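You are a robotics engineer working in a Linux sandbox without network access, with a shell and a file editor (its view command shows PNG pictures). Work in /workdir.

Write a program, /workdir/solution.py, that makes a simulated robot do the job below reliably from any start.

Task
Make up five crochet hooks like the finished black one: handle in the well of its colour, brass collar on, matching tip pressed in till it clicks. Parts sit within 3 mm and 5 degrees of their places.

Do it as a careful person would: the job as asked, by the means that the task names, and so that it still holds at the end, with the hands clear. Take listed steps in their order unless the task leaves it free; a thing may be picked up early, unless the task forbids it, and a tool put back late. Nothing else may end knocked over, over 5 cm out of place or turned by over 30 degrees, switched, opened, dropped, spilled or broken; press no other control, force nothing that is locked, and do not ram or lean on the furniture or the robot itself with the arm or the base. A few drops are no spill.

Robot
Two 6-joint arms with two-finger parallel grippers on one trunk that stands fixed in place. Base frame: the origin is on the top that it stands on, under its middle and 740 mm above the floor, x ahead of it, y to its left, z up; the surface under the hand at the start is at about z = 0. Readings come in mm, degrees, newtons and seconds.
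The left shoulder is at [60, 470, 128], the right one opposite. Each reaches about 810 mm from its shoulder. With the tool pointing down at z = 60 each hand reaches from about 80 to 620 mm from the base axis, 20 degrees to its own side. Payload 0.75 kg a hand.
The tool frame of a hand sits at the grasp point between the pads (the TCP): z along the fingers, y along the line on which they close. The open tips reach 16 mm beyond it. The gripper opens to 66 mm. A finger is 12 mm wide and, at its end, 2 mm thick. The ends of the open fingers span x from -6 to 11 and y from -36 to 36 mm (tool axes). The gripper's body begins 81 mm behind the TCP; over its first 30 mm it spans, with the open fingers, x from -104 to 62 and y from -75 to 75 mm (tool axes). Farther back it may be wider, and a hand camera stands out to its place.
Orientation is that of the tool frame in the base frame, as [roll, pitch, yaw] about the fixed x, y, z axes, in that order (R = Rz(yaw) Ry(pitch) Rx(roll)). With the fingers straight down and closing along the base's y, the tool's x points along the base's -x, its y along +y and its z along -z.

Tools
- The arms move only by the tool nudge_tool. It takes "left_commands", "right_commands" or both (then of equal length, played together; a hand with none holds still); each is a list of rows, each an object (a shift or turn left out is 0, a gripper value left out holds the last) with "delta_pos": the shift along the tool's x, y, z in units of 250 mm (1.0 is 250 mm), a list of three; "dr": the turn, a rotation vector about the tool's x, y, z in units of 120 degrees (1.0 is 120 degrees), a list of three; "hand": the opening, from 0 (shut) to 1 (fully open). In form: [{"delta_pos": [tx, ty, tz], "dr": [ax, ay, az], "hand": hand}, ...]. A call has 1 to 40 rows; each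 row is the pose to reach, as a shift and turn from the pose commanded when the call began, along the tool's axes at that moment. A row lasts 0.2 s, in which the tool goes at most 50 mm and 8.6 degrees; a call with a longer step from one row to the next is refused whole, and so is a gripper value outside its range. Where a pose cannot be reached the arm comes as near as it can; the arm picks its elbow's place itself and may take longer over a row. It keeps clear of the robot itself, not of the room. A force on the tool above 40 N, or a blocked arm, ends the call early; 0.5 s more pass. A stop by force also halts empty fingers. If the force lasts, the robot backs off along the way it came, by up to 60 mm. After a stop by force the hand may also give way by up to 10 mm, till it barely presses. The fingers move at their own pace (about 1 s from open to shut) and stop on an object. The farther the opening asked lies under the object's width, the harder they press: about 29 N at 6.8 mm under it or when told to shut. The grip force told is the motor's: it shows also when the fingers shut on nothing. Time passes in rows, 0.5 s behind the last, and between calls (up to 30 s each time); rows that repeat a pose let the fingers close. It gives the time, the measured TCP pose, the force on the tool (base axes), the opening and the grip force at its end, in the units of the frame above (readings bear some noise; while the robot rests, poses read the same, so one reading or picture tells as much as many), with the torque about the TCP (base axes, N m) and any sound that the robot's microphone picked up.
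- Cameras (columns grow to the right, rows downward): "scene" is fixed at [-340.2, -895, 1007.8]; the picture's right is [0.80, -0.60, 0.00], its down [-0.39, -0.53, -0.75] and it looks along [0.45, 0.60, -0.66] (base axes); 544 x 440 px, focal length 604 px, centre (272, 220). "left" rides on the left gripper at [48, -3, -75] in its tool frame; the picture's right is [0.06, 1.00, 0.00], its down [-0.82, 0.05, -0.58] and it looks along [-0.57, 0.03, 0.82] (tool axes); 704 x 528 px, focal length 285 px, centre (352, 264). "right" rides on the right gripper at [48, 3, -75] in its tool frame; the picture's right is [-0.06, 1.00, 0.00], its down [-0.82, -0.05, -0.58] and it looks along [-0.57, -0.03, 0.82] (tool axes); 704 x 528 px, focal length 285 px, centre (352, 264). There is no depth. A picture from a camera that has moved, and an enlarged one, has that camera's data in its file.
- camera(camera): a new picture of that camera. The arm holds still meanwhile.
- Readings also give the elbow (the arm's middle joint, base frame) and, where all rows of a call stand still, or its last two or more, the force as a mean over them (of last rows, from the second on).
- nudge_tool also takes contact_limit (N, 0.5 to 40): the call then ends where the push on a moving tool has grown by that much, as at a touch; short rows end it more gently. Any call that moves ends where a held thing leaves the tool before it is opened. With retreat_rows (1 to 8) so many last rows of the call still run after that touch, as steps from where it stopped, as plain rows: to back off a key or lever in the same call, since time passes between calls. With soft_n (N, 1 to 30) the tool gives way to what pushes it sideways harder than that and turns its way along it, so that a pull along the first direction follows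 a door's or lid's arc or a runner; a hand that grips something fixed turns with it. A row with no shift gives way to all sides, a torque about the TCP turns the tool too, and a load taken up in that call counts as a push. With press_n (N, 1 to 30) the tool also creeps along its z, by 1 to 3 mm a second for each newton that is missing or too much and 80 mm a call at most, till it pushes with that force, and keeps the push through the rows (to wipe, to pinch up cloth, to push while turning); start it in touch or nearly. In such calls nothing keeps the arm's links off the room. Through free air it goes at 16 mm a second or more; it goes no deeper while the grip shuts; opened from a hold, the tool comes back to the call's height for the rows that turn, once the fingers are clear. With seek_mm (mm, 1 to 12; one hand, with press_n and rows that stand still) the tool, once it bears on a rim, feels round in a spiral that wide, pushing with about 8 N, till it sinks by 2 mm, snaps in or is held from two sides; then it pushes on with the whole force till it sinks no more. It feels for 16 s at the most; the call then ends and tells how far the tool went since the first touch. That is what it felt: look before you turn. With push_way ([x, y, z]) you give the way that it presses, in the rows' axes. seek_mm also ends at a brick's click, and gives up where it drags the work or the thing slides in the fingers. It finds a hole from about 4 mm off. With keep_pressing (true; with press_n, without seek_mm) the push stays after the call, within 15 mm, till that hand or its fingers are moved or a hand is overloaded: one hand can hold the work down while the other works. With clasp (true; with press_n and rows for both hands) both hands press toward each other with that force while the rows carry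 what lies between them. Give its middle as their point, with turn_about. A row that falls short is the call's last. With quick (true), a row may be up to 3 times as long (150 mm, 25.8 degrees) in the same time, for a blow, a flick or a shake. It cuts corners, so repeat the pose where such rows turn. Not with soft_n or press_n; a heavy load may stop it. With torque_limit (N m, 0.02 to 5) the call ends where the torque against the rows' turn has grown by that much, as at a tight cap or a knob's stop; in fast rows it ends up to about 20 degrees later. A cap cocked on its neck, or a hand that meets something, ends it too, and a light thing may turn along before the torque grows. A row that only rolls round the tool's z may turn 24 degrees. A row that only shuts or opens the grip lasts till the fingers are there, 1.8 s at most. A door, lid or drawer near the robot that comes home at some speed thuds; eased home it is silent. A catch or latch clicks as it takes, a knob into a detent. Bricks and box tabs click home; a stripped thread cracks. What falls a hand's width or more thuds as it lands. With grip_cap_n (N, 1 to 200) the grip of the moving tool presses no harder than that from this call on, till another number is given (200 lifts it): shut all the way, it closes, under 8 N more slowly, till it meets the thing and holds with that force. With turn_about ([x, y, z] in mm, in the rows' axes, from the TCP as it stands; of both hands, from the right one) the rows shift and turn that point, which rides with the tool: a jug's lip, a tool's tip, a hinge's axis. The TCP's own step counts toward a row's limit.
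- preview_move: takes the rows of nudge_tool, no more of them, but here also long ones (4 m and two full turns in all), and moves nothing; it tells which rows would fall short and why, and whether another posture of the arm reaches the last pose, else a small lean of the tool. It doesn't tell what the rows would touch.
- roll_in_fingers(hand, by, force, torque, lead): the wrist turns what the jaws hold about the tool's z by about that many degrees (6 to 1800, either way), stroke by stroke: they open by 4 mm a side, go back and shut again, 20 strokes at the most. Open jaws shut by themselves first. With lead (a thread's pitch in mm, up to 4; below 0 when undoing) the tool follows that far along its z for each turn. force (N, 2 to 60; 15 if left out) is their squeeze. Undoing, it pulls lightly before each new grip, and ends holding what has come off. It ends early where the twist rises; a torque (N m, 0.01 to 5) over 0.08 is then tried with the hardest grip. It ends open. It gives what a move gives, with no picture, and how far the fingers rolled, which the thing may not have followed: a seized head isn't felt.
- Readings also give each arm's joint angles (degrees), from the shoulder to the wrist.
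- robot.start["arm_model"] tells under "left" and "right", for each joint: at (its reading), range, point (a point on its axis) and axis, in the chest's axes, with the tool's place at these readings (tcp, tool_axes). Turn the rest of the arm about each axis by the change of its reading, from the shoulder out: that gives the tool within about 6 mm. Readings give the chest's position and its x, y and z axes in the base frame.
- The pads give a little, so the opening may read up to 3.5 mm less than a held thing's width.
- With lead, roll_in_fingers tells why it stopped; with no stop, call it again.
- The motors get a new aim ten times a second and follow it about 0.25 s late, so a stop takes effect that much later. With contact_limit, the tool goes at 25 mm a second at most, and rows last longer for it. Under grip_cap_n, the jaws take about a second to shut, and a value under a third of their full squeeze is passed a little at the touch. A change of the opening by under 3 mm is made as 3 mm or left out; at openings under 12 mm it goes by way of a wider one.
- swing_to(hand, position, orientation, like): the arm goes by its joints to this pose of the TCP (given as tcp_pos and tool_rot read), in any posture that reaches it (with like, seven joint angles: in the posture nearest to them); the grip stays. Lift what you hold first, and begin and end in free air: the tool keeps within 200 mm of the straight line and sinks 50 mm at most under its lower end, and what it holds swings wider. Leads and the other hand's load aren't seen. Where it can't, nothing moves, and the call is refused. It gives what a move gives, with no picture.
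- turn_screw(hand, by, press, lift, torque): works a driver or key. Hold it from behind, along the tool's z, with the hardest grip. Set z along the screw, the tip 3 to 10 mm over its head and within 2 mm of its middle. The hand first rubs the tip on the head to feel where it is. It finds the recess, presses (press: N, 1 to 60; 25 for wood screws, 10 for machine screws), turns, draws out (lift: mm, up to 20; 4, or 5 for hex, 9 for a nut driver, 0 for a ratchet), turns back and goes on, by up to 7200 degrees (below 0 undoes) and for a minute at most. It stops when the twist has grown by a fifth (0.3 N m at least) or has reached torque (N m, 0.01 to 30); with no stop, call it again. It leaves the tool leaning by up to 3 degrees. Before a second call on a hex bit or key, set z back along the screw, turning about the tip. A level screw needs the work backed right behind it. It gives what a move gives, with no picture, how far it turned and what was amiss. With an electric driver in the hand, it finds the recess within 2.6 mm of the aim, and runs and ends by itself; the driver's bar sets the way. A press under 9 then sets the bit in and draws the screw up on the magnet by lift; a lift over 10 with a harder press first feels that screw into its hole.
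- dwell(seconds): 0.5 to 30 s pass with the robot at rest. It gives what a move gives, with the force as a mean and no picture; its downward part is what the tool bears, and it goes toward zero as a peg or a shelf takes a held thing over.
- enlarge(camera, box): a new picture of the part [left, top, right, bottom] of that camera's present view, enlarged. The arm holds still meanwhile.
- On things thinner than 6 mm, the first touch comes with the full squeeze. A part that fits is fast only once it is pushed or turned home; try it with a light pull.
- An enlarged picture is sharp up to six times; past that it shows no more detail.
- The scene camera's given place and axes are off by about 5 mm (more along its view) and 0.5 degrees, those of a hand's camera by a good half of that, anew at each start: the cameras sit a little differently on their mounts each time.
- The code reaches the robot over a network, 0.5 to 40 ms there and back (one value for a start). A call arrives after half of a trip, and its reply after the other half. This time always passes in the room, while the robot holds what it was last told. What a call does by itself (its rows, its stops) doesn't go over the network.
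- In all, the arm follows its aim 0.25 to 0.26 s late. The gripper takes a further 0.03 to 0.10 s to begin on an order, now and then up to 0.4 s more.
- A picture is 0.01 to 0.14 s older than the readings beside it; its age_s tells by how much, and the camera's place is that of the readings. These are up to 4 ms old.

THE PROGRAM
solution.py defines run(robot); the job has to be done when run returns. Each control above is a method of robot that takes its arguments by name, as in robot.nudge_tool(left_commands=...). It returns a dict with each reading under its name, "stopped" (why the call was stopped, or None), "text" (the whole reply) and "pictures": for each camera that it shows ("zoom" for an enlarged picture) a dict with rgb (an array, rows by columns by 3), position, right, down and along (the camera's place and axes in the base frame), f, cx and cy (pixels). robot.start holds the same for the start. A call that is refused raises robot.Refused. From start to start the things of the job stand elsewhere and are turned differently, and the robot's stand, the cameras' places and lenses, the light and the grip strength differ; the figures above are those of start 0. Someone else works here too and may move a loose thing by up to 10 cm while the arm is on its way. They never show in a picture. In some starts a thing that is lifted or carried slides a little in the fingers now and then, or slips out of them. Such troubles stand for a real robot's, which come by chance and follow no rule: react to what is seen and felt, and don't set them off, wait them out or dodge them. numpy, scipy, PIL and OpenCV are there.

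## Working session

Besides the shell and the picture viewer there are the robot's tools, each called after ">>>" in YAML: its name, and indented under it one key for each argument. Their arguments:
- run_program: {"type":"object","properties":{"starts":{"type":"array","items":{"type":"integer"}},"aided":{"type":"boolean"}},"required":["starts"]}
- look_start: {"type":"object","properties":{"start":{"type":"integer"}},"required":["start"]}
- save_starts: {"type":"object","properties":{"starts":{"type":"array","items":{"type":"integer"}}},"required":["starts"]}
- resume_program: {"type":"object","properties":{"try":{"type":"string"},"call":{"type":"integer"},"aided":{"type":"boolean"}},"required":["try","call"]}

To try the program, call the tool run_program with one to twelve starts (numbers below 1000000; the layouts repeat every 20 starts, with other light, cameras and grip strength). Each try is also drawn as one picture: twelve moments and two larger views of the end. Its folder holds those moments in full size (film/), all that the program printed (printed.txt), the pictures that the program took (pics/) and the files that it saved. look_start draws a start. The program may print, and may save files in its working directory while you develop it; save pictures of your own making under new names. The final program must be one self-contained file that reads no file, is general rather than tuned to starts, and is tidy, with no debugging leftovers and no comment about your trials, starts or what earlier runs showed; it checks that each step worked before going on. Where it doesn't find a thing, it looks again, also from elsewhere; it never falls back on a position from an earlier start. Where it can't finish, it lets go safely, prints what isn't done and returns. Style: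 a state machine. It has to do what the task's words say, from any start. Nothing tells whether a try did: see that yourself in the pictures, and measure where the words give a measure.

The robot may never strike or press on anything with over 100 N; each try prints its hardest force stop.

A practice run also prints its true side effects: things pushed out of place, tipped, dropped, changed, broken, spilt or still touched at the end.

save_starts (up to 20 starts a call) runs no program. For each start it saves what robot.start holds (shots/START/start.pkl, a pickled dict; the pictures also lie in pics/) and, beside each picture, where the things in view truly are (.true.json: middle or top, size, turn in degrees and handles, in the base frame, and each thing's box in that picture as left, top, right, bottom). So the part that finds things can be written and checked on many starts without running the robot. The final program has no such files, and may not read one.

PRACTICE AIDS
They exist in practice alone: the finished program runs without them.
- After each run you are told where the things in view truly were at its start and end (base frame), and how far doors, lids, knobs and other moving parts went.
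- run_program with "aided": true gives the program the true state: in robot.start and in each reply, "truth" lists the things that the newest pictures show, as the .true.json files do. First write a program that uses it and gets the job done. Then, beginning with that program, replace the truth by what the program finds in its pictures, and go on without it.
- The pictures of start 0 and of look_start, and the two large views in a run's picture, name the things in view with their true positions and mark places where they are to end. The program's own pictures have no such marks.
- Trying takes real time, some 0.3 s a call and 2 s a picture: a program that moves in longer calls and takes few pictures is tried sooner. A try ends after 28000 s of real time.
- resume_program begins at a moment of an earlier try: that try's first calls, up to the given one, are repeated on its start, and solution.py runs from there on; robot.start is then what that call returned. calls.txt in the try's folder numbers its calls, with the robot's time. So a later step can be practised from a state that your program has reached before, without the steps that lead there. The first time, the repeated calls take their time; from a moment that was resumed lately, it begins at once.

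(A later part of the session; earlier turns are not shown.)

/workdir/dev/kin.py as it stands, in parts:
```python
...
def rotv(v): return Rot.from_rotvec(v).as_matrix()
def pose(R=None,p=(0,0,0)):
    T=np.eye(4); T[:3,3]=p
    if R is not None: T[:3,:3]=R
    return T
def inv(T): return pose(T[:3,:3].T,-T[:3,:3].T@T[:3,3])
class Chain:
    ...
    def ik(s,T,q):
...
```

View /tmp/a.png

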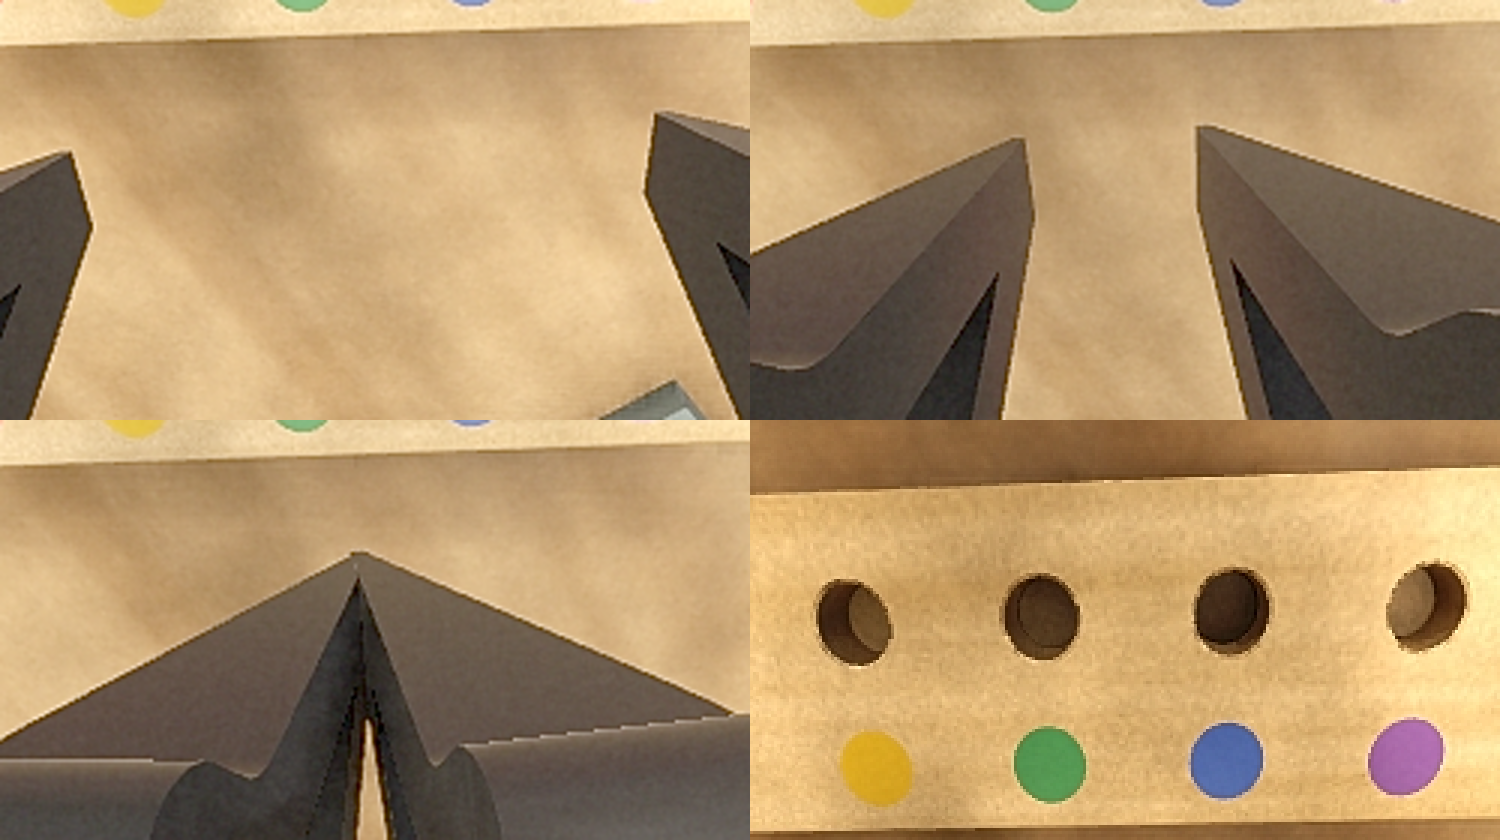

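View /tmp/b.png

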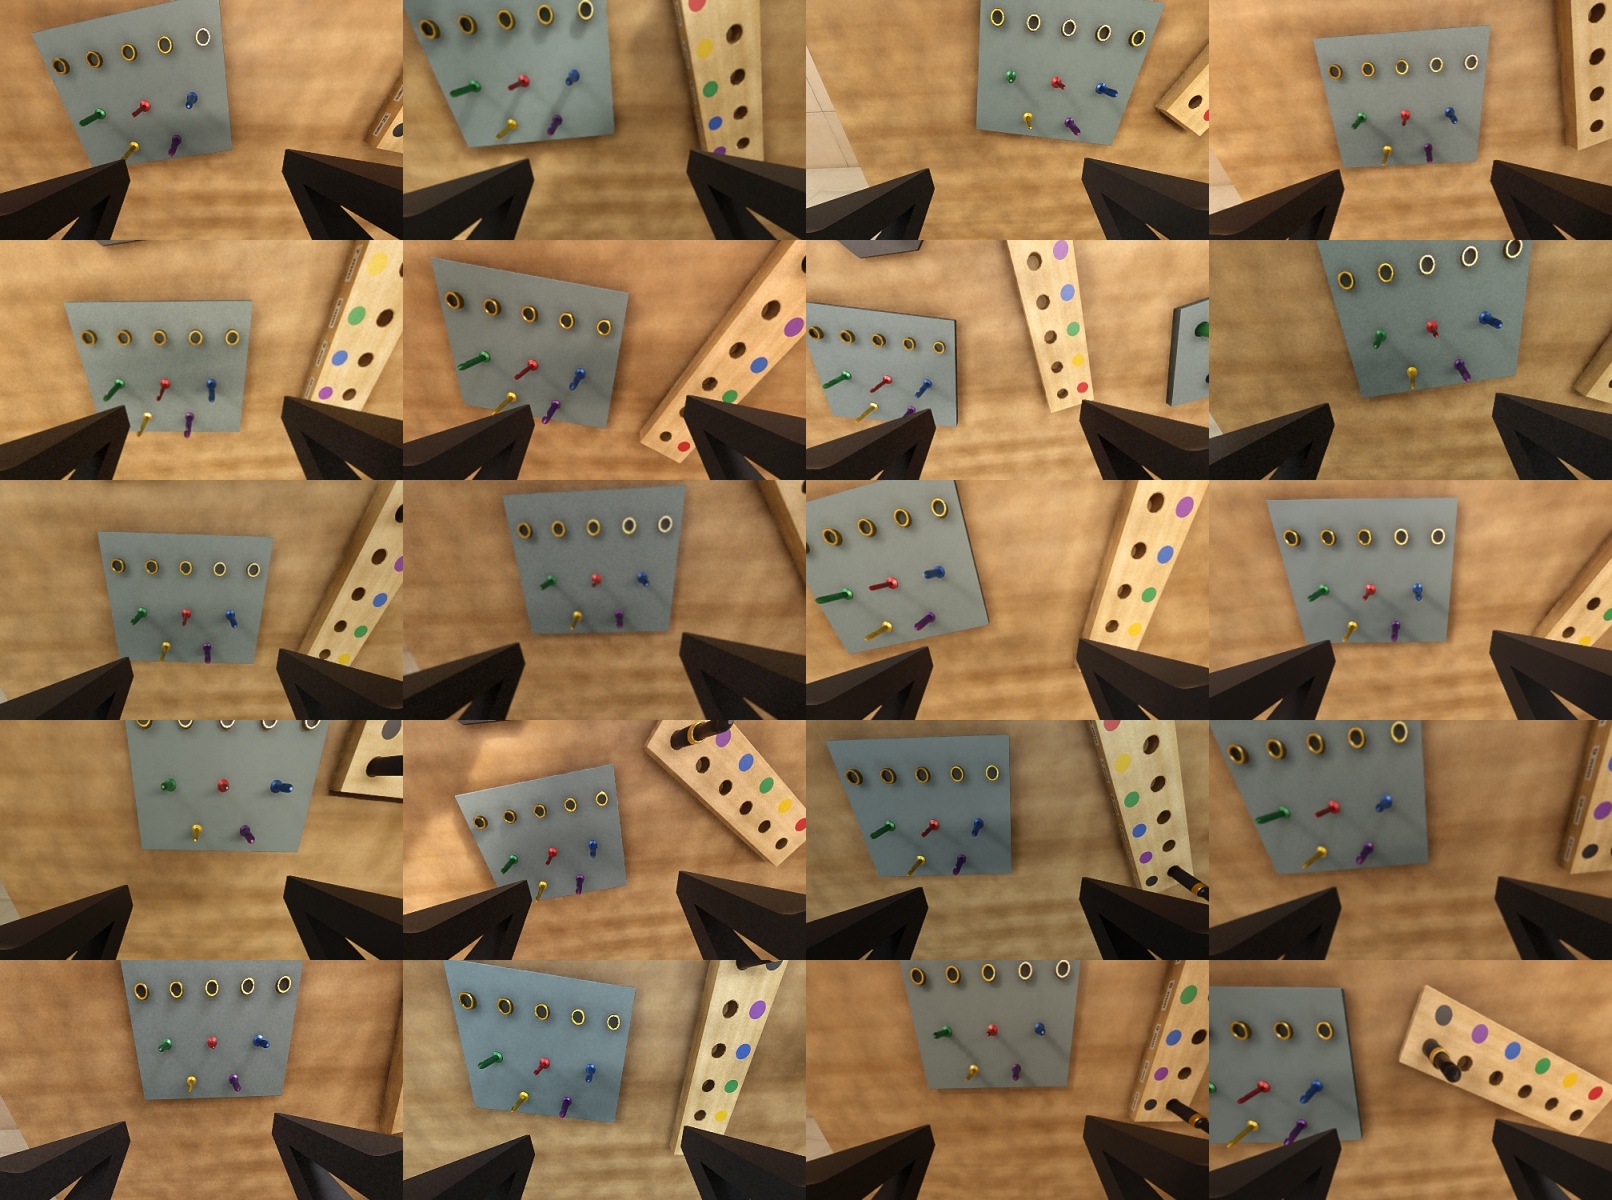

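```bash
cd /workdir; cat > dev/vis0.py <<'EOF'
import numpy as np, cv2
from scipy.spatial.transform import Rotation as Rot
from kin import *
def unit(v): 
    v=np.asarray(v,float); return v/np.maximum(np.linalg.norm(v,axis=-1,keepdims=True),1e-9)
def apply(T,P): return np.asarray(P,float)@T[:3,:3].T+T[:3,3]
class Shot:
    def __init__(s,pic):
        s.rgb=np.asarray(pic['rgb'],np.float32); s.f=pic['f']; s.c=np.array([pic['cx'],pic['cy']])-0.5
        s.T=pose(Rot.from_matrix(np.array([pic['right'],pic['down'],pic['along']]).T).as_matrix(),pic['position'])
        s.log=np.log(cv2.GaussianBlur(s.rgb,(0,0),0.8)+12)
    def px(s,Pc): return s.c+s.f*Pc[...,:2]/np.maximum(Pc[...,2:],1)
def samp(img,uv):
    uv=uv.astype(np.float32); sh=uv.shape[:-1]; uv=uv.reshape(sh[0],-1,2)
    return cv2.remap(img,uv[...,0],uv[...,1],cv2.INTER_LINEAR,borderMode=cv2.BORDER_REPLICATE).reshape(*sh,-1)
def measure(shot,u,n,W,R):
    k=np.arange(-R-4,R+4.01,0.5); t=np.c_[-n[:,1],n[:,0]]
    uv=u[:,None,None]+n[:,None,None]*k[None,:,None,None]+t[:,None,None]*np.array([-1,0,1])[None,None,:,None]
    rgb=samp(shot.rgb,uv).mean(2)
    lg=np.einsum('nkc,nc->nk',np.log(rgb+12),W)
    sc=(lg[:,:-8]+lg[:,1:-7]+lg[:,2:-6]-lg[:,8:]-lg[:,7:-1]-lg[:,6:-2])/3
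    kk=k[4:-4]
    ok=np.abs(kk)<=R
    g=np.linalg.norm(rgb[:,3:-5]-rgb[:,5:-3],axis=2)
    s=np.clip(sc,0,0.5)*np.sqrt(g)*np.exp(-0.5*(kk/R)**2)*ok
    i=s.argmax(1); r=np.arange(len(u)); j=i+4
    idx=j[:,None]+np.arange(-4,5); w=rgb[r[:,None],idx]
    d=w[:,:2].mean(1)-w[:,-2:].mean(1)
    p=np.einsum('nkc,nc->nk',w,unit(d)); gr=np.clip(p[:,:-1]-p[:,1:],0,None)
    gr=np.clip(gr-0.3*gr.max(1,keepdims=True),0,None)
    off=(gr*np.arange(-1.75,1.76,0.5)).sum(1)/np.maximum(gr.sum(1),1e-6)
    return kk[i]+off, sc[r,i]
def circ(c,r,n=16):
    a=np.arange(n)*2*np.pi/n; o=np.c_[np.cos(a),np.sin(a),0*a]
    return np.array(c)+r*o, np.c_[-o[:,1],o[:,0],0*a], o
def seg(a,b,o,n):
    a=np.array(a,float);b=np.array(b,float); t=(np.arange(n)+0.5)/n
    return a+(b-a)*t[:,None], np.tile(unit(b-a),(n,1)), np.tile(np.array(o,float),(n,1))
def geom(shot,X,P,D,O):
    Pc=apply(X,P); u=shot.px(Pc)
    t=unit(shot.px(apply(X,P+0.05*D))-u); n=np.c_[t[:,1],-t[:,0]]
    o=shot.px(apply(X,P+0.05*O))-u
    return Pc,u,n*np.where((n*o).sum(1)<0,-1,1)[:,None]
def expm(x): return pose(rotv(x[3:]),x[:3])
def draw(shot,items,z=2):
    im=cv2.resize(np.clip(shot.rgb[:,:,::-1],0,255).astype('uint8'),None,fx=z,fy=z,interpolation=cv2.INTER_CUBIC)
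    for u,col in items:
        for p in u: cv2.circle(im,tuple(((p+0.5)*z*8-4).astype(int)),8,col,-1,cv2.LINE_AA,3)
    return im
EOF
cat > dev/c1.py <<'EOF'
import sys; sys.path.insert(0,'/workdir/dev')
from vis0 import *
import pickle
from scipy.optimize import least_squares
CW={'red':[1,-.6,-.4],'yellow':[.4,.5,-.9],'green':[-.8,.8,0],'blue':[-.8,0,.8],'purple':[.1,-.8,.7],'black':[-.4,-.3,-.3],'dark':[-.33,-.33,-.33],'grey':[-.8,.1,.7],'light':[.2,.4,.5]}
def stand(p):
    L,Wd,pitch,wy,dy,dr,wr,x0=p
    out=[]
    for k,c in enumerate(['red','yellow','green','blue','purple','black']):
        out.append((*circ([x0+pitch*(k-2.5),dy,39],dr),c))
        if k<5: out.append((*circ([x0+pitch*(k-2.5),wy,39],wr),'dark'))
    for s in(-1,1):
        out.append((*seg([-150,s*Wd/2,39],[100,s*Wd/2,39],[0,s,0],30),'light'))
        out.append((*seg([s*L/2,-40,39],[s*L/2,40 if s<0 else -5,39],[s,0,0],10),'light'))
    return pack(out)
def pack(out): return [np.vstack([o[i] for o in out]) for i in range(3)]+[np.vstack([np.tile(CW[o[3]],(len(o[0]),1)) for o in out])]
def fingers(sh,u):
    g=cv2.dilate((sh.rgb.max(2)<70).astype('uint8'),np.ones((1,1)))
    x=np.abs(u[:,0]-352); return (u[:,1]>175+np.clip(x-105,0,None)*0.25)&(x>85)
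def coarse(sh,X,M,R=40):
    Pc,u,n=geom(sh,X,*M[:3]); best=None; ok=(u[:,0]>0)&(u[:,0]<703)&(u[:,1]>0)&(u[:,1]<527)&~fingers(sh,u)
    u=u[ok];n=n[ok];W=M[3][ok]; lg=cv2.GaussianBlur(sh.log,(0,0),1.5)
    g=np.arange(-R,R+1,3.); d=np.stack(np.meshgrid(g,g),-1).reshape(-1,2); c=u.mean(0)
    for a in np.radians([-6,-4,-2,0,2,4,6]):
      for s in (0.96,1,1.04):
        Q=np.array([[np.cos(a),-np.sin(a)],[np.sin(a),np.cos(a)]]); v=(u-c)@Q.T*s+c
        sc=np.clip(np.einsum('nkc,nc->nk',samp(lg,(v-3*n)[:,None]+d)-samp(lg,(v+3*n)[:,None]+d),W),-.1,.3).sum(0)
        if best is None or sc.max()>best[0]: best=(sc.max(),v+d[sc.argmax()])
    Pk=M[0][ok]
    f=lambda x:np.r_[(sh.px(apply(expm(x)@X,Pk))-best[1]).ravel()/3,x[:3]/3,x[3:]/0.02]
    return expm(least_squares(f,np.zeros(6)).x)@X
def corr(sh,X,M,R):
    Pc,u,n=geom(sh,X,*M[:3]); ok=(u[:,0]>6)&(u[:,0]<697)&(u[:,1]>6)&(u[:,1]<521)&~fingers(sh,u)
    off,sc=measure(sh,u,n,M[3],R); ok&=sc>0.05
    return ok,u+n*off[:,None],n
def track(sh,X,M,Rs=(8,5,3,2)):
    for R in Rs:
        ok,v,n=corr(sh,X,M,R)
        f=lambda x:((sh.px(apply(X@expm(x),M[0][ok]))-v[ok])*n[ok]).sum(1)
        X=X@expm(least_squares(f,np.zeros(6),loss='cauchy',f_scale=R/5,x_scale=[1,1,1,.01,.01,.01]).x)
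    return X
def bundle(shots,Xs,model,p,its=(5,3,2,2),fixed=()):
    p=np.array(p,float); free=[i for i in range(len(p)) if i not in fixed]
    for R in its:
        C=[corr(s,X,model(p),R) for s,X in zip(shots,Xs)]
        def f(x):
            q=p.copy(); q[free]+=x[:len(free)]; M=model(q); y=x[len(free):].reshape(-1,6)
            return np.concatenate([((s.px(apply(X@expm(e),M[0][ok]))-v[ok])*n[ok]).sum(1) for s,X,e,(ok,v,n) in zip(shots,Xs,y,C)])
        r=least_squares(f,np.zeros(len(free)+6*len(Xs)),loss='cauchy',f_scale=R/5,x_scale='jac',max_nfev=15)
        p[free]+=r.x[:len(free)]; Xs=[X@expm(e) for X,e in zip(Xs,r.x[len(free):].reshape(-1,6))]
        print(p.round(2),np.median(np.abs(r.fun)).round(3))
    return p,Xs
if __name__=='__main__':
    shots=[];Xs=[]; p=[300,80,48,12,-22,10,10,0]
    for s in [1,2,9]:
        d=pickle.load(open(f'/workdir/runs/006_start{s}/data.pkl','rb')); st=[t for t in d['start']['truth'] if t['name']=='hook stand'][0]
        Tw=pose(rotv([0,0,np.radians(st['yaw'])]),[*st['centre'][:2],0])
        for e in d['D'][13:18]:
            sh=Shot(e['pic']); X=inv(sh.T)@Tw
            X=track(sh,coarse(sh,X,stand(p)),stand(p)); shots.append(sh); Xs.append(X)
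    p,Xs=bundle(shots,Xs,stand,p)
    ims=[draw(s,[(geom(s,X,*stand(p)[:3])[1],(255,0,0))],1)[:260] for s,X in zip(shots,Xs)]
    cv2.imwrite('/tmp/a.png',cv2.resize(np.vstack([np.hstack(ims[i::5]) for i in range(5)]),None,fx=.7,fy=.7,interpolation=cv2.INTER_AREA))
EOF
python3 dev/c1.py
```

```text
[ 3.622e+02  9.635e+01  5.807e+01  1.433e+01 -2.813e+01  1.175e+01
  1.121e+01  2.800e-01] 0.193
[ 1.28564e+03  3.42010e+02  2.06140e+02  5.07900e+01 -9.99500e+01
  4.17700e+01  3.97900e+01  9.70000e-01] 0.178
[ 2.0754e+02  5.5200e+01  3.3260e+01  8.2100e+00 -1.6110e+01  6.7400e+00
  6.4200e+00  1.2000e-01] 0.167
[ 9.064e+01  2.410e+01  1.454e+01  3.580e+00 -7.050e+00  2.950e+00
  2.800e+00  7.000e-02] 0.172
```

View /tmp/a.png

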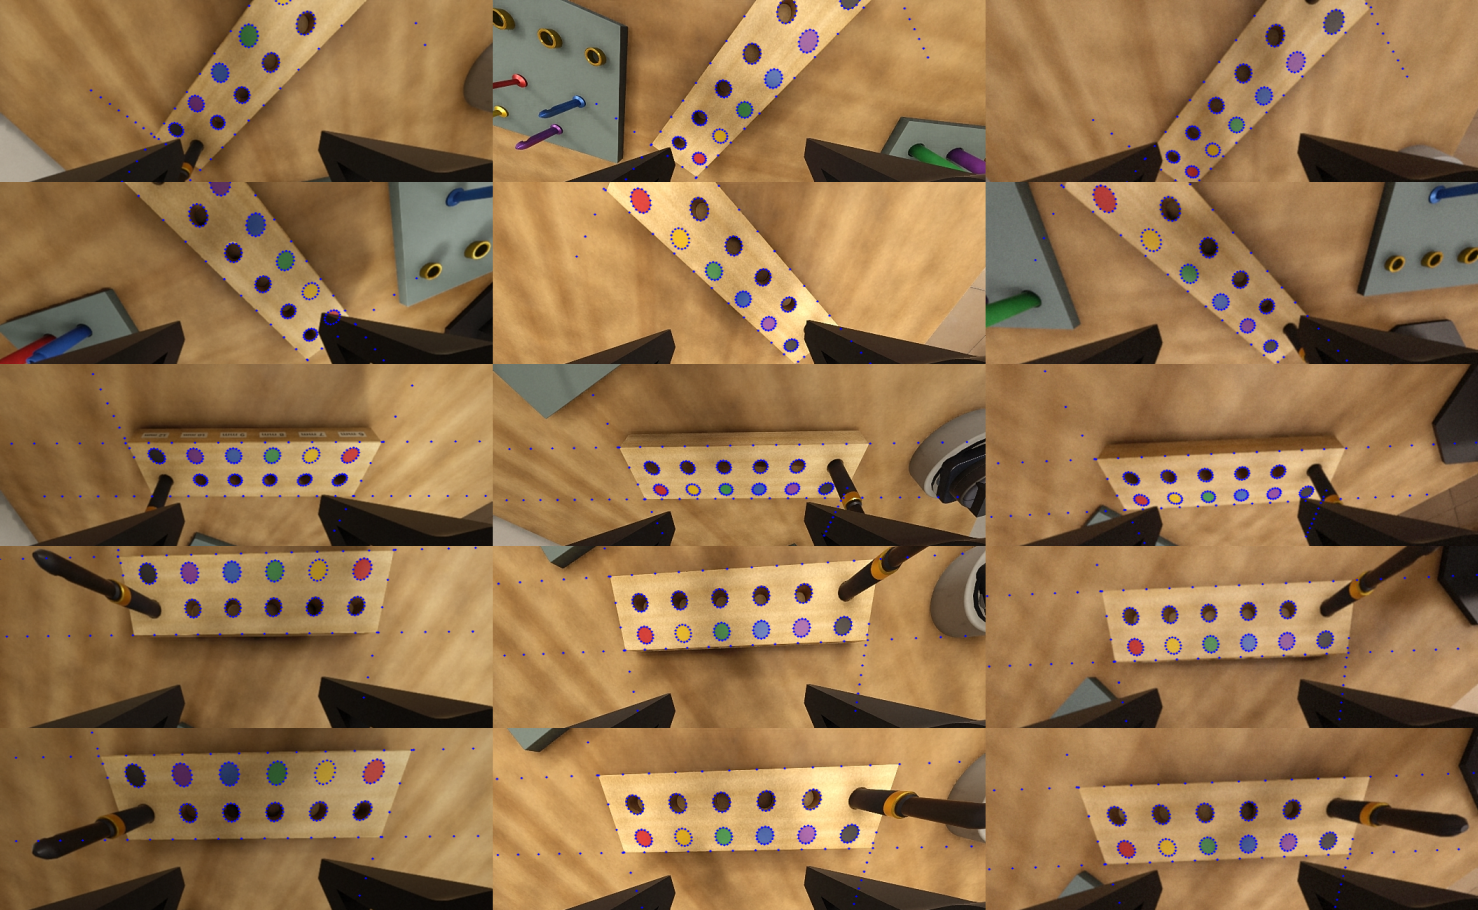

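```bash
cd /workdir; cat > dev/c2.py <<'EOF'
from c1 import *
np.set_printoptions(suppress=True,linewidth=200)
def load(s): return pickle.load(open(f'/workdir/runs/006_start{s}/data.pkl','rb'))
def flank(X,c,r,z0,z1,n,col):
    e=inv(X)[:3,3]; d=e[:2]-c; L=np.linalg.norm(d); out=[]
    if L<r*1.5: return []
    for s in(-1,1):
        a=np.arctan2(d[1],d[0])+s*np.arccos(r/L); o=np.array([np.cos(a),np.sin(a),0]); b=np.r_[c,0]+r*o
        out.append((*seg(b+[0,0,z0],b+[0,0,z1],o,n),col))
    return out
def hboard(p,X):
    L,Wd,y0,zt,r,rb=p; out=[]; e=inv(X)[:3,3]
    for col,c in zip(['yellow','purple','green','red','blue'],[(-60,y0),(0,y0),(60,y0),(-30,y0+90),(30,y0+90)]):
        out+=flank(X,np.array(c),r,25,92,8,col)
        out.append((*circ([*c,108],rb,10),'dark'))
    for s in(-1,1):
        out.append((*seg([-L/2,s*Wd/2,zt],[L/2,s*Wd/2,zt],[0,s,0],20),'grey' if s*e[1]<Wd/2 else 'light'))
        out.append((*seg([s*L/2,-Wd/2,zt],[s*L/2,Wd/2,zt],[s,0,0],20),'grey' if s*e[0]<L/2 else 'light'))
    return pack(out)
def tboard(p,X):
    L,Wd,y0,y1,y2,rc,rf,zf,ri=p; out=[]; e=inv(X)[:3,3]; zt=19
    for k in range(5):
        P,D,O=circ([48*(k-2),y0,31],rc); m=((e-P)*O).sum(1)<0; out.append((P[m],D[m],O[m],'yellow'))
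        out.append((*circ([48*(k-2),y0,31],ri),'dark'))
    for col,c in zip(['blue','red','green','purple','yellow'],[(-70,y1),(0,y1),(70,y1),(-35,y2),(35,y2)]):
        P,D,O=circ([*c,zf],rf); m=(unit(e-P)*O).sum(1)>-0.02; out.append((P,D,O,col))
    for s in(-1,1):
        out.append((*seg([-L/2,s*Wd/2,zt],[L/2,s*Wd/2,zt],[0,s,0],20),'grey' if s*e[1]<Wd/2 else 'light'))
        out.append((*seg([s*L/2,-Wd/2,zt],[s*L/2,Wd/2,zt],[s,0,0],20),'grey' if s*e[0]<L/2 else 'light'))
    return pack(out)
def bundle2(shots,Xs,model,p,its=(8,5,3,2,2),fixed=()):
    p=np.array(p,float); free=[i for i in range(len(p)) if i not in fixed]
    for R in its:
        p0=p.copy(); M0=[model(p,X) for X in Xs]
        dM=[]
        for X,M in zip(Xs,M0):
            l=[]
            for i in free:
                q=p.copy(); q[i]+=1e-4; Mq=model(q,X)[0]; l.append((Mq-M[0])/1e-4 if Mq.shape==M[0].shape else 0*M[0])
            dM.append(np.array(l))
        C=[corr(s,X,M,R) for s,X,M in zip(shots,Xs,M0)]
        def f(x):
            y=x[len(free):].reshape(-1,6)
            return np.concatenate([((s.px(apply(X@expm(e),(M[0]+np.tensordot(x[:len(free)],d,1))[ok]))-v[ok])*n[ok]).sum(1) for s,X,e,(ok,v,n),M,d in zip(shots,Xs,y,C,M0,dM)])
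        r=least_squares(f,np.zeros(len(free)+6*len(Xs)),loss='cauchy',f_scale=R/5,x_scale='jac',max_nfev=10)
        p[free]+=r.x[:len(free)]; Xs=[X@expm(e) for X,e in zip(Xs,r.x[len(free):].reshape(-1,6))]
    print(p.round(2),np.median(np.abs(r.fun)).round(3))
    return p,Xs
if __name__=='__main__':
  res={}; DS={s:load(s) for s in [1,2,9]}; ims=[]
  for kind,model,p,sl,fixed in [('S',lambda p,X:stand(p),[300,80,48,12,-23.3,9.8,9.3,0],slice(13,18),(2,)),('H',hboard,[180,160,-45,19,9,3.6],slice(0,8),()),('C',tboard,[240,190,-55,10,65,9,7.5,21,6.8],slice(8,13),())]:
    shots=[];Xs=[];keys=[]
    for s,d in DS.items():
        T=d['start']['truth']
        if kind=='S': st=[t for t in T if t['name']=='hook stand'][0]; c=st['centre']; off=0
        if kind=='H': l=[t for t in T if t['name']=='hook handle']; st=l[0]; c=np.mean([t['centre'] for t in l],0); off=-45+36
        if kind=='C': l=[t for t in T if t['name']=='brass collar']; st=l[0]; c=np.mean([t['centre'] for t in l],0); off=-55
        Tw=pose(rotv([0,0,np.radians(st['yaw'])]),[*c[:2],0])@pose(None,[0,-off,0])
        for i in range(len(d['D']))[sl]:
            sh=Shot(d['D'][i]['pic']); X=inv(sh.T)@Tw
            X=coarse(sh,X,model(p,X)); X=track(sh,X,model(p,X)); shots.append(sh); Xs.append(X); keys.append((s,i,Tw))
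    p,Xs=bundle2(shots,Xs,model,p,fixed=fixed)
    for (s,i,Tw),X,sh in zip(keys,Xs,shots): res[s,i]=(kind,sh.T,X,Tw)
    if kind!='S': ims+=[draw(s,[(geom(s,X,*model(p,X)[:3])[1],(255,0,0))],1)[:300,100:604] for s,X in list(zip(shots,Xs))[:6]]
    if kind=='S':
        for s,d in DS.items():
            _,T0,X0,Tw=res[s,17]
            for i in range(18,len(d['D'])-3):
                sh=Shot(d['D'][i]['pic']); X=track(sh,inv(sh.T)@T0@X0,stand(p)); res[s,i]=('S',sh.T,X,Tw)
  cv2.imwrite('/tmp/a.png',np.vstack([np.hstack(ims[i*3:i*3+3]) for i in range(4)]))
  pickle.dump(res,open('/workdir/dev/res.pkl','wb'))
EOF
cd dev; time python3 c2.py
```

```text
[299.24  79.58  48.    11.82 -23.28   9.73   9.26   0.25] 0.179
[189.78 169.69 -44.95  19.54   8.87   3.25] 0.157
[240.07 189.59 -54.85  10.2   65.25   6.6    7.48  22.38   6.57] 0.181
real	1m52.254s
user	1m46.574s
sys	0m3.446s
```

View /tmp/a.png

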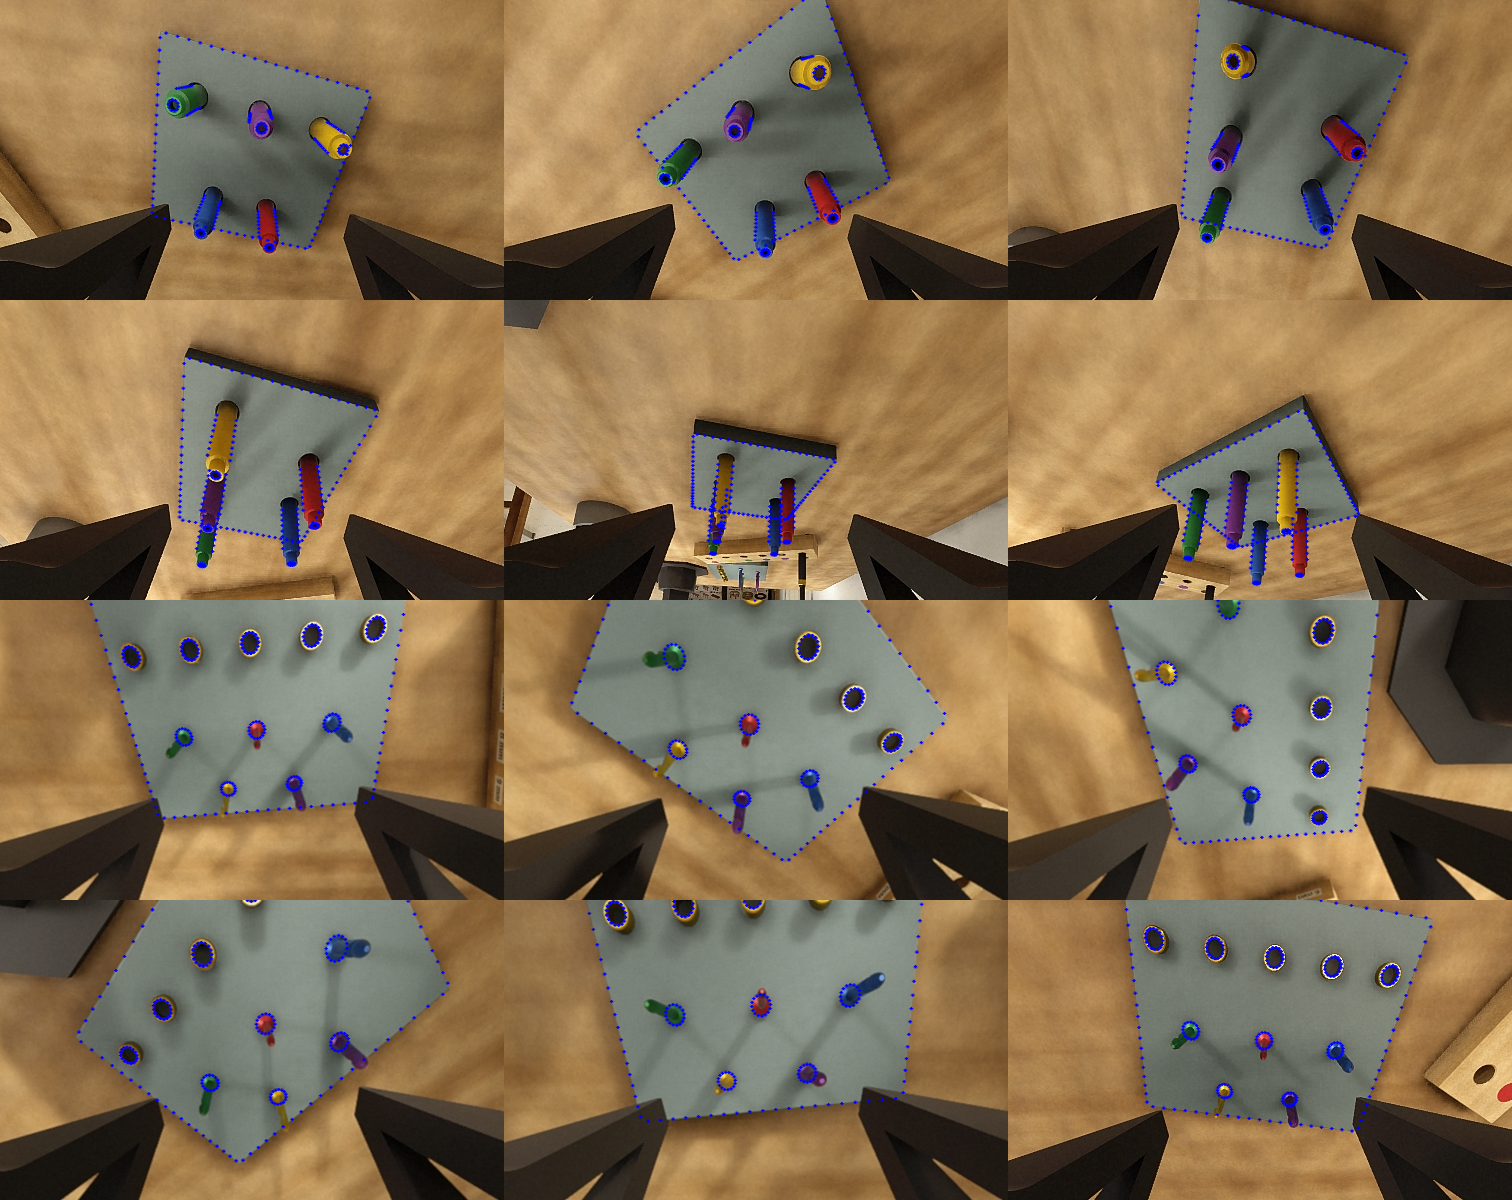

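```bash
cd /workdir/dev; cat > c3.py <<'EOF'
from c2 import *
res=pickle.load(open('res.pkl','rb'))
def tool(start,side): 
    p=start['pictures'][side]; Tc=Shot(p).T
    return inv(pose(Rot.from_euler('xyz',start[side+'_tool_rot'],degrees=True).as_matrix(),start[side+'_tcp_pos']))@Tc
for s in [1,2,9]:
    d=load(s); st=d['start']
    for side in ['left','right']:
        ch=Chain(st,side); M=tool(st,side); q=ch.q0
        if s==1: print(M.round(4))
        print('start',s,side)
        base=None
        for i,e in enumerate(d['D']):
            if e['side']!=side or (s,i) not in res: continue
            kind,Tc,X,Tw=res[s,i]
            q=ch.ik(Tc@inv(M),q); Tt=Tw@inv(X)@inv(M); qt=ch.ik(Tt,q); qc=ch.ik(e['cmd'],q)
            if i<18:
                if s!=9: print(e['tag'],'q',np.degrees(q).round(0),'true-read',np.degrees(qt-q).round(2),'dpos',(Tt-Tc@inv(M))[:3,3].round(1),'cmd-read',np.degrees(qc-q).round(2))
                q17=q; qt17=qt
            elif s==2:
                print(e['tag'],'cmd-read',np.degrees(qc-q).round(2),'dread',np.degrees(q-q17).round(2),'true-read',np.degrees(qt-q-qt17+q17).round(2),(Tt-Tc@inv(M))[:3,3].round(1))
EOF
python3 c3.py
```

```text
[[  0.0598  -0.8166  -0.5741  47.4593]
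 [  0.9982   0.0486   0.0348  -3.149 ]
 [ -0.0005  -0.5751   0.8181 -75.9944]
 [  0.       0.       0.       1.    ]]
start 1 left
H q [57. -1. 89. -0. 92. 57.] true-read [-0.54 -0.32 -0.87  2.08  0.93  1.41] dpos [-3.8 -1.3  6.6] cmd-read [-0.13  0.16 -0.45  0.46 -0.23 -0.06]
H q [55. -1. 92. -1. 90. 10.] true-read [-0.63 -0.86 -0.19  1.98  0.95  1.31] dpos [-4.9  1.6  6.3] cmd-read [-0.61 -0.73  0.19  0.67 -0.12 -0.6 ]
H q [ 54.  -1.  92.  -1.  90. -36.] true-read [-1.02 -1.09  0.1   1.81  0.98  0.96] dpos [-3.5  4.5  6.2] cmd-read [-0.49 -0.33 -0.24  0.64 -0.09 -0.43]
H q [ 26. -23. 117.  17.  78. -66.] true-read [-1.89 -0.73 -0.16  1.62  1.57  0.33] dpos [-2.2  4.5  5.3] cmd-read [-0.81 -0.96  0.65  1.01 -0.18 -0.94]
H q [ -29.  -21.  125.   34.   96. -121.] true-read [-1.95  0.8  -0.97  0.48  1.28  0.36] dpos [1.6 6.7 3.8] cmd-read [-0.45  0.95 -0.34  0.09  0.43 -0.58]
H q [ 86. -54. 140. -21.  71.  43.] true-read [ 0.81 -1.53 -0.23  1.72  1.61  2.24] dpos [-7.4  4.9  1.9] cmd-read [-1.45  0.2  -0.59  1.21 -0.32 -1.4 ]
H q [ 95. -11. 112. -26.  82.  98.] true-read [ 0.17 -0.53 -0.58  1.88  0.51  1.72] dpos [-6.6  0.8  3. ] cmd-read [-0.6  -0.03 -0.9   0.97  0.36 -0.33]
H q [ 53.  35.  39.   2. 125.  10.] true-read [-0.42 -1.23  0.49  1.96  0.25  1.98] dpos [-4.4  1.9  8.1] cmd-read [ -1.03   6.72 -12.36   1.16   7.41  -2.09]
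[[ -0.0602  -0.817   -0.5736  47.5238]
 [  0.9982  -0.0506  -0.0326   1.9551]
 [ -0.0024  -0.5745   0.8185 -75.4856]
 [  0.       0.       0.       1.    ]]
start 1 right
C q [ 15. -26. 113.   0.  94.  15.] true-read [ 1.08 -0.22  0.19 -1.37 -1.82 -2.27] dpos [ 5.3  0.8 -0.1] cmd-read [-0.08 -0.62  0.38 -0.04 -0.37 -0.17]
C q [ 16. -26. 120.   0.  85. -29.] true-read [ 1.66 -0.09  0.13 -1.15 -1.96 -1.57] dpos [ 5.2  4.2 -0.1] cmd-read [ 0.46  0.43  0.18 -0.2   0.07  0.09]
C q [ 17. -27. 119.   0.  89. -73.] true-read [ 2.51 -0.43  0.38 -0.97 -1.9  -0.49] dpos [ 2.6  7.2 -0.3] cmd-read [ 0.28 -0.31 -0.8  -0.24  0.37  0.03]
C q [ 12. -27. 121.   0.  86.  52.] true-read [ 0.27 -0.62  0.47 -1.3  -1.52 -3.04] dpos [ 3.4 -2.8  0. ] cmd-read [ 0.28  0.27  0.52 -0.45 -0.26  0.49]
C q [  9.  -4. 101.   3.  97.   9.] true-read [ 0.94 -0.39  0.69 -1.4  -2.27 -2.33] dpos [ 4.2  0.6 -3.1] cmd-read [ 0.12  0.45 -0.64 -0.37  0.3  -0.21]
S q [ 54.  14.  71.  -0.  95. -14.] true-read [ 0.41 -0.64  1.18 -0.25 -3.24 -2.29] dpos [ 2.1  6.6 -1.2] cmd-read [ 0.02  0.44 -0.44  0.22 -0.21 -0.38]
S q [  55.   13.   74.   -0.   94. -102.] true-read [ 1.43 -0.53  0.93 -0.35 -2.46 -1.38] dpos [-5.1  9.1 -0.9] cmd-read [-0.05 -1.5   0.1   0.2   0.02 -0.58]
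S q [ 31.   2.  91.  20.  86. -84.] true-read [ 1.27 -0.46  0.75 -0.37 -2.61 -1.79] dpos [-0.   8.  -1.1] cmd-read [ 0.12 -1.13 -0.02  0.1  -0.03  0.66]
S q [ 67.  32.  44. -12. 114. -50.] true-read [ 1.03  0.84 -1.05 -0.38 -1.61 -1.7 ] dpos [-2.4 11.7 -2.8] cmd-read [ 0.13  0.26 -0.49  0.05  0.11  0.18]
S q [ 55.  15.  74.  -0.  93. -57.] true-read [ 1.05  0.05  0.02 -0.37 -2.26 -1.74] dpos [-1.  10.3 -0.5] cmd-read [-0.33 -1.45  0.01  0.35  0.02 -0.5 ]
start 2 left
H q [49.  2. 85. -1. 93. 48.] true-read [ 1.94 -1.21  1.22 -1.76 -3.38  1.  ] dpos [-1.3 -8.5  1.8] cmd-read [-0.33  0.42 -0.67  0.55 -0.13 -0.28]
H q [47.  2. 87. -1. 91.  2.] true-read [ 2.08 -1.24  1.22 -2.01 -3.56  1.15] dpos [-0.7 -9.   2.1] cmd-read [-0.71 -0.05  0.04  0.78 -0.2  -0.9 ]
H q [ 45.   3.  87.  -1.  91. -45.] true-read [ 2.03 -1.41  1.55 -1.89 -3.99  1.12] dpos [-0.6 -9.2  1.6] cmd-read [-0.42  0.29 -0.5   0.51  0.08 -0.33]
H q [ 18. -15. 110.  19.  79. -75.] true-read [ 1.76 -2.12  1.75 -2.17 -3.94  0.97] dpos [ 1.2 -1.8  0.6] cmd-read [-0.43 -0.79  0.28  0.44  0.16 -0.38]
H q [ -27.  -10.  116.   35.   94. -121.] true-read [-0.48 -2.5   2.05 -2.04 -3.27 -0.96] dpos [-4.1  6.4 -5.5] cmd-read [-0.1   0.47 -0.38  0.04  0.16  0.12]
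H q [ 51. -53. 140.  -4.  63.   6.] true-read [ 5.52 -1.9   0.63 -5.15 -2.    5.41] dpos [-0.9 -5.2  7.6] cmd-read [ 0.19  0.34 -0.53  0.79  0.42  0.15]
H q [ 84. -14. 115. -26.  78.  89.] true-read [ 3.18 -0.24  0.05 -1.7  -2.29  1.76] dpos [-10.8 -13.8   3.7] cmd-read [-0.21 -0.05 -0.61  0.91  0.03 -0.46]Traceback (most recent call last):
  File "/workdir/dev/c3.py", line 18, in <module>
    if s!=9: print(e['tag'],'q',np.degrees(q).round(0),'true-read',np.degrees(qt-q).round(2),'dpos',(Tt-Tc@inv(M))[:3,3].round(1),'cmd-read',np.degrees(qc-q).round(2))
                                                                                                                                                        ~~^~
TypeError: unsupported operand type(s) for -: 'NoneType' and 'float'
```

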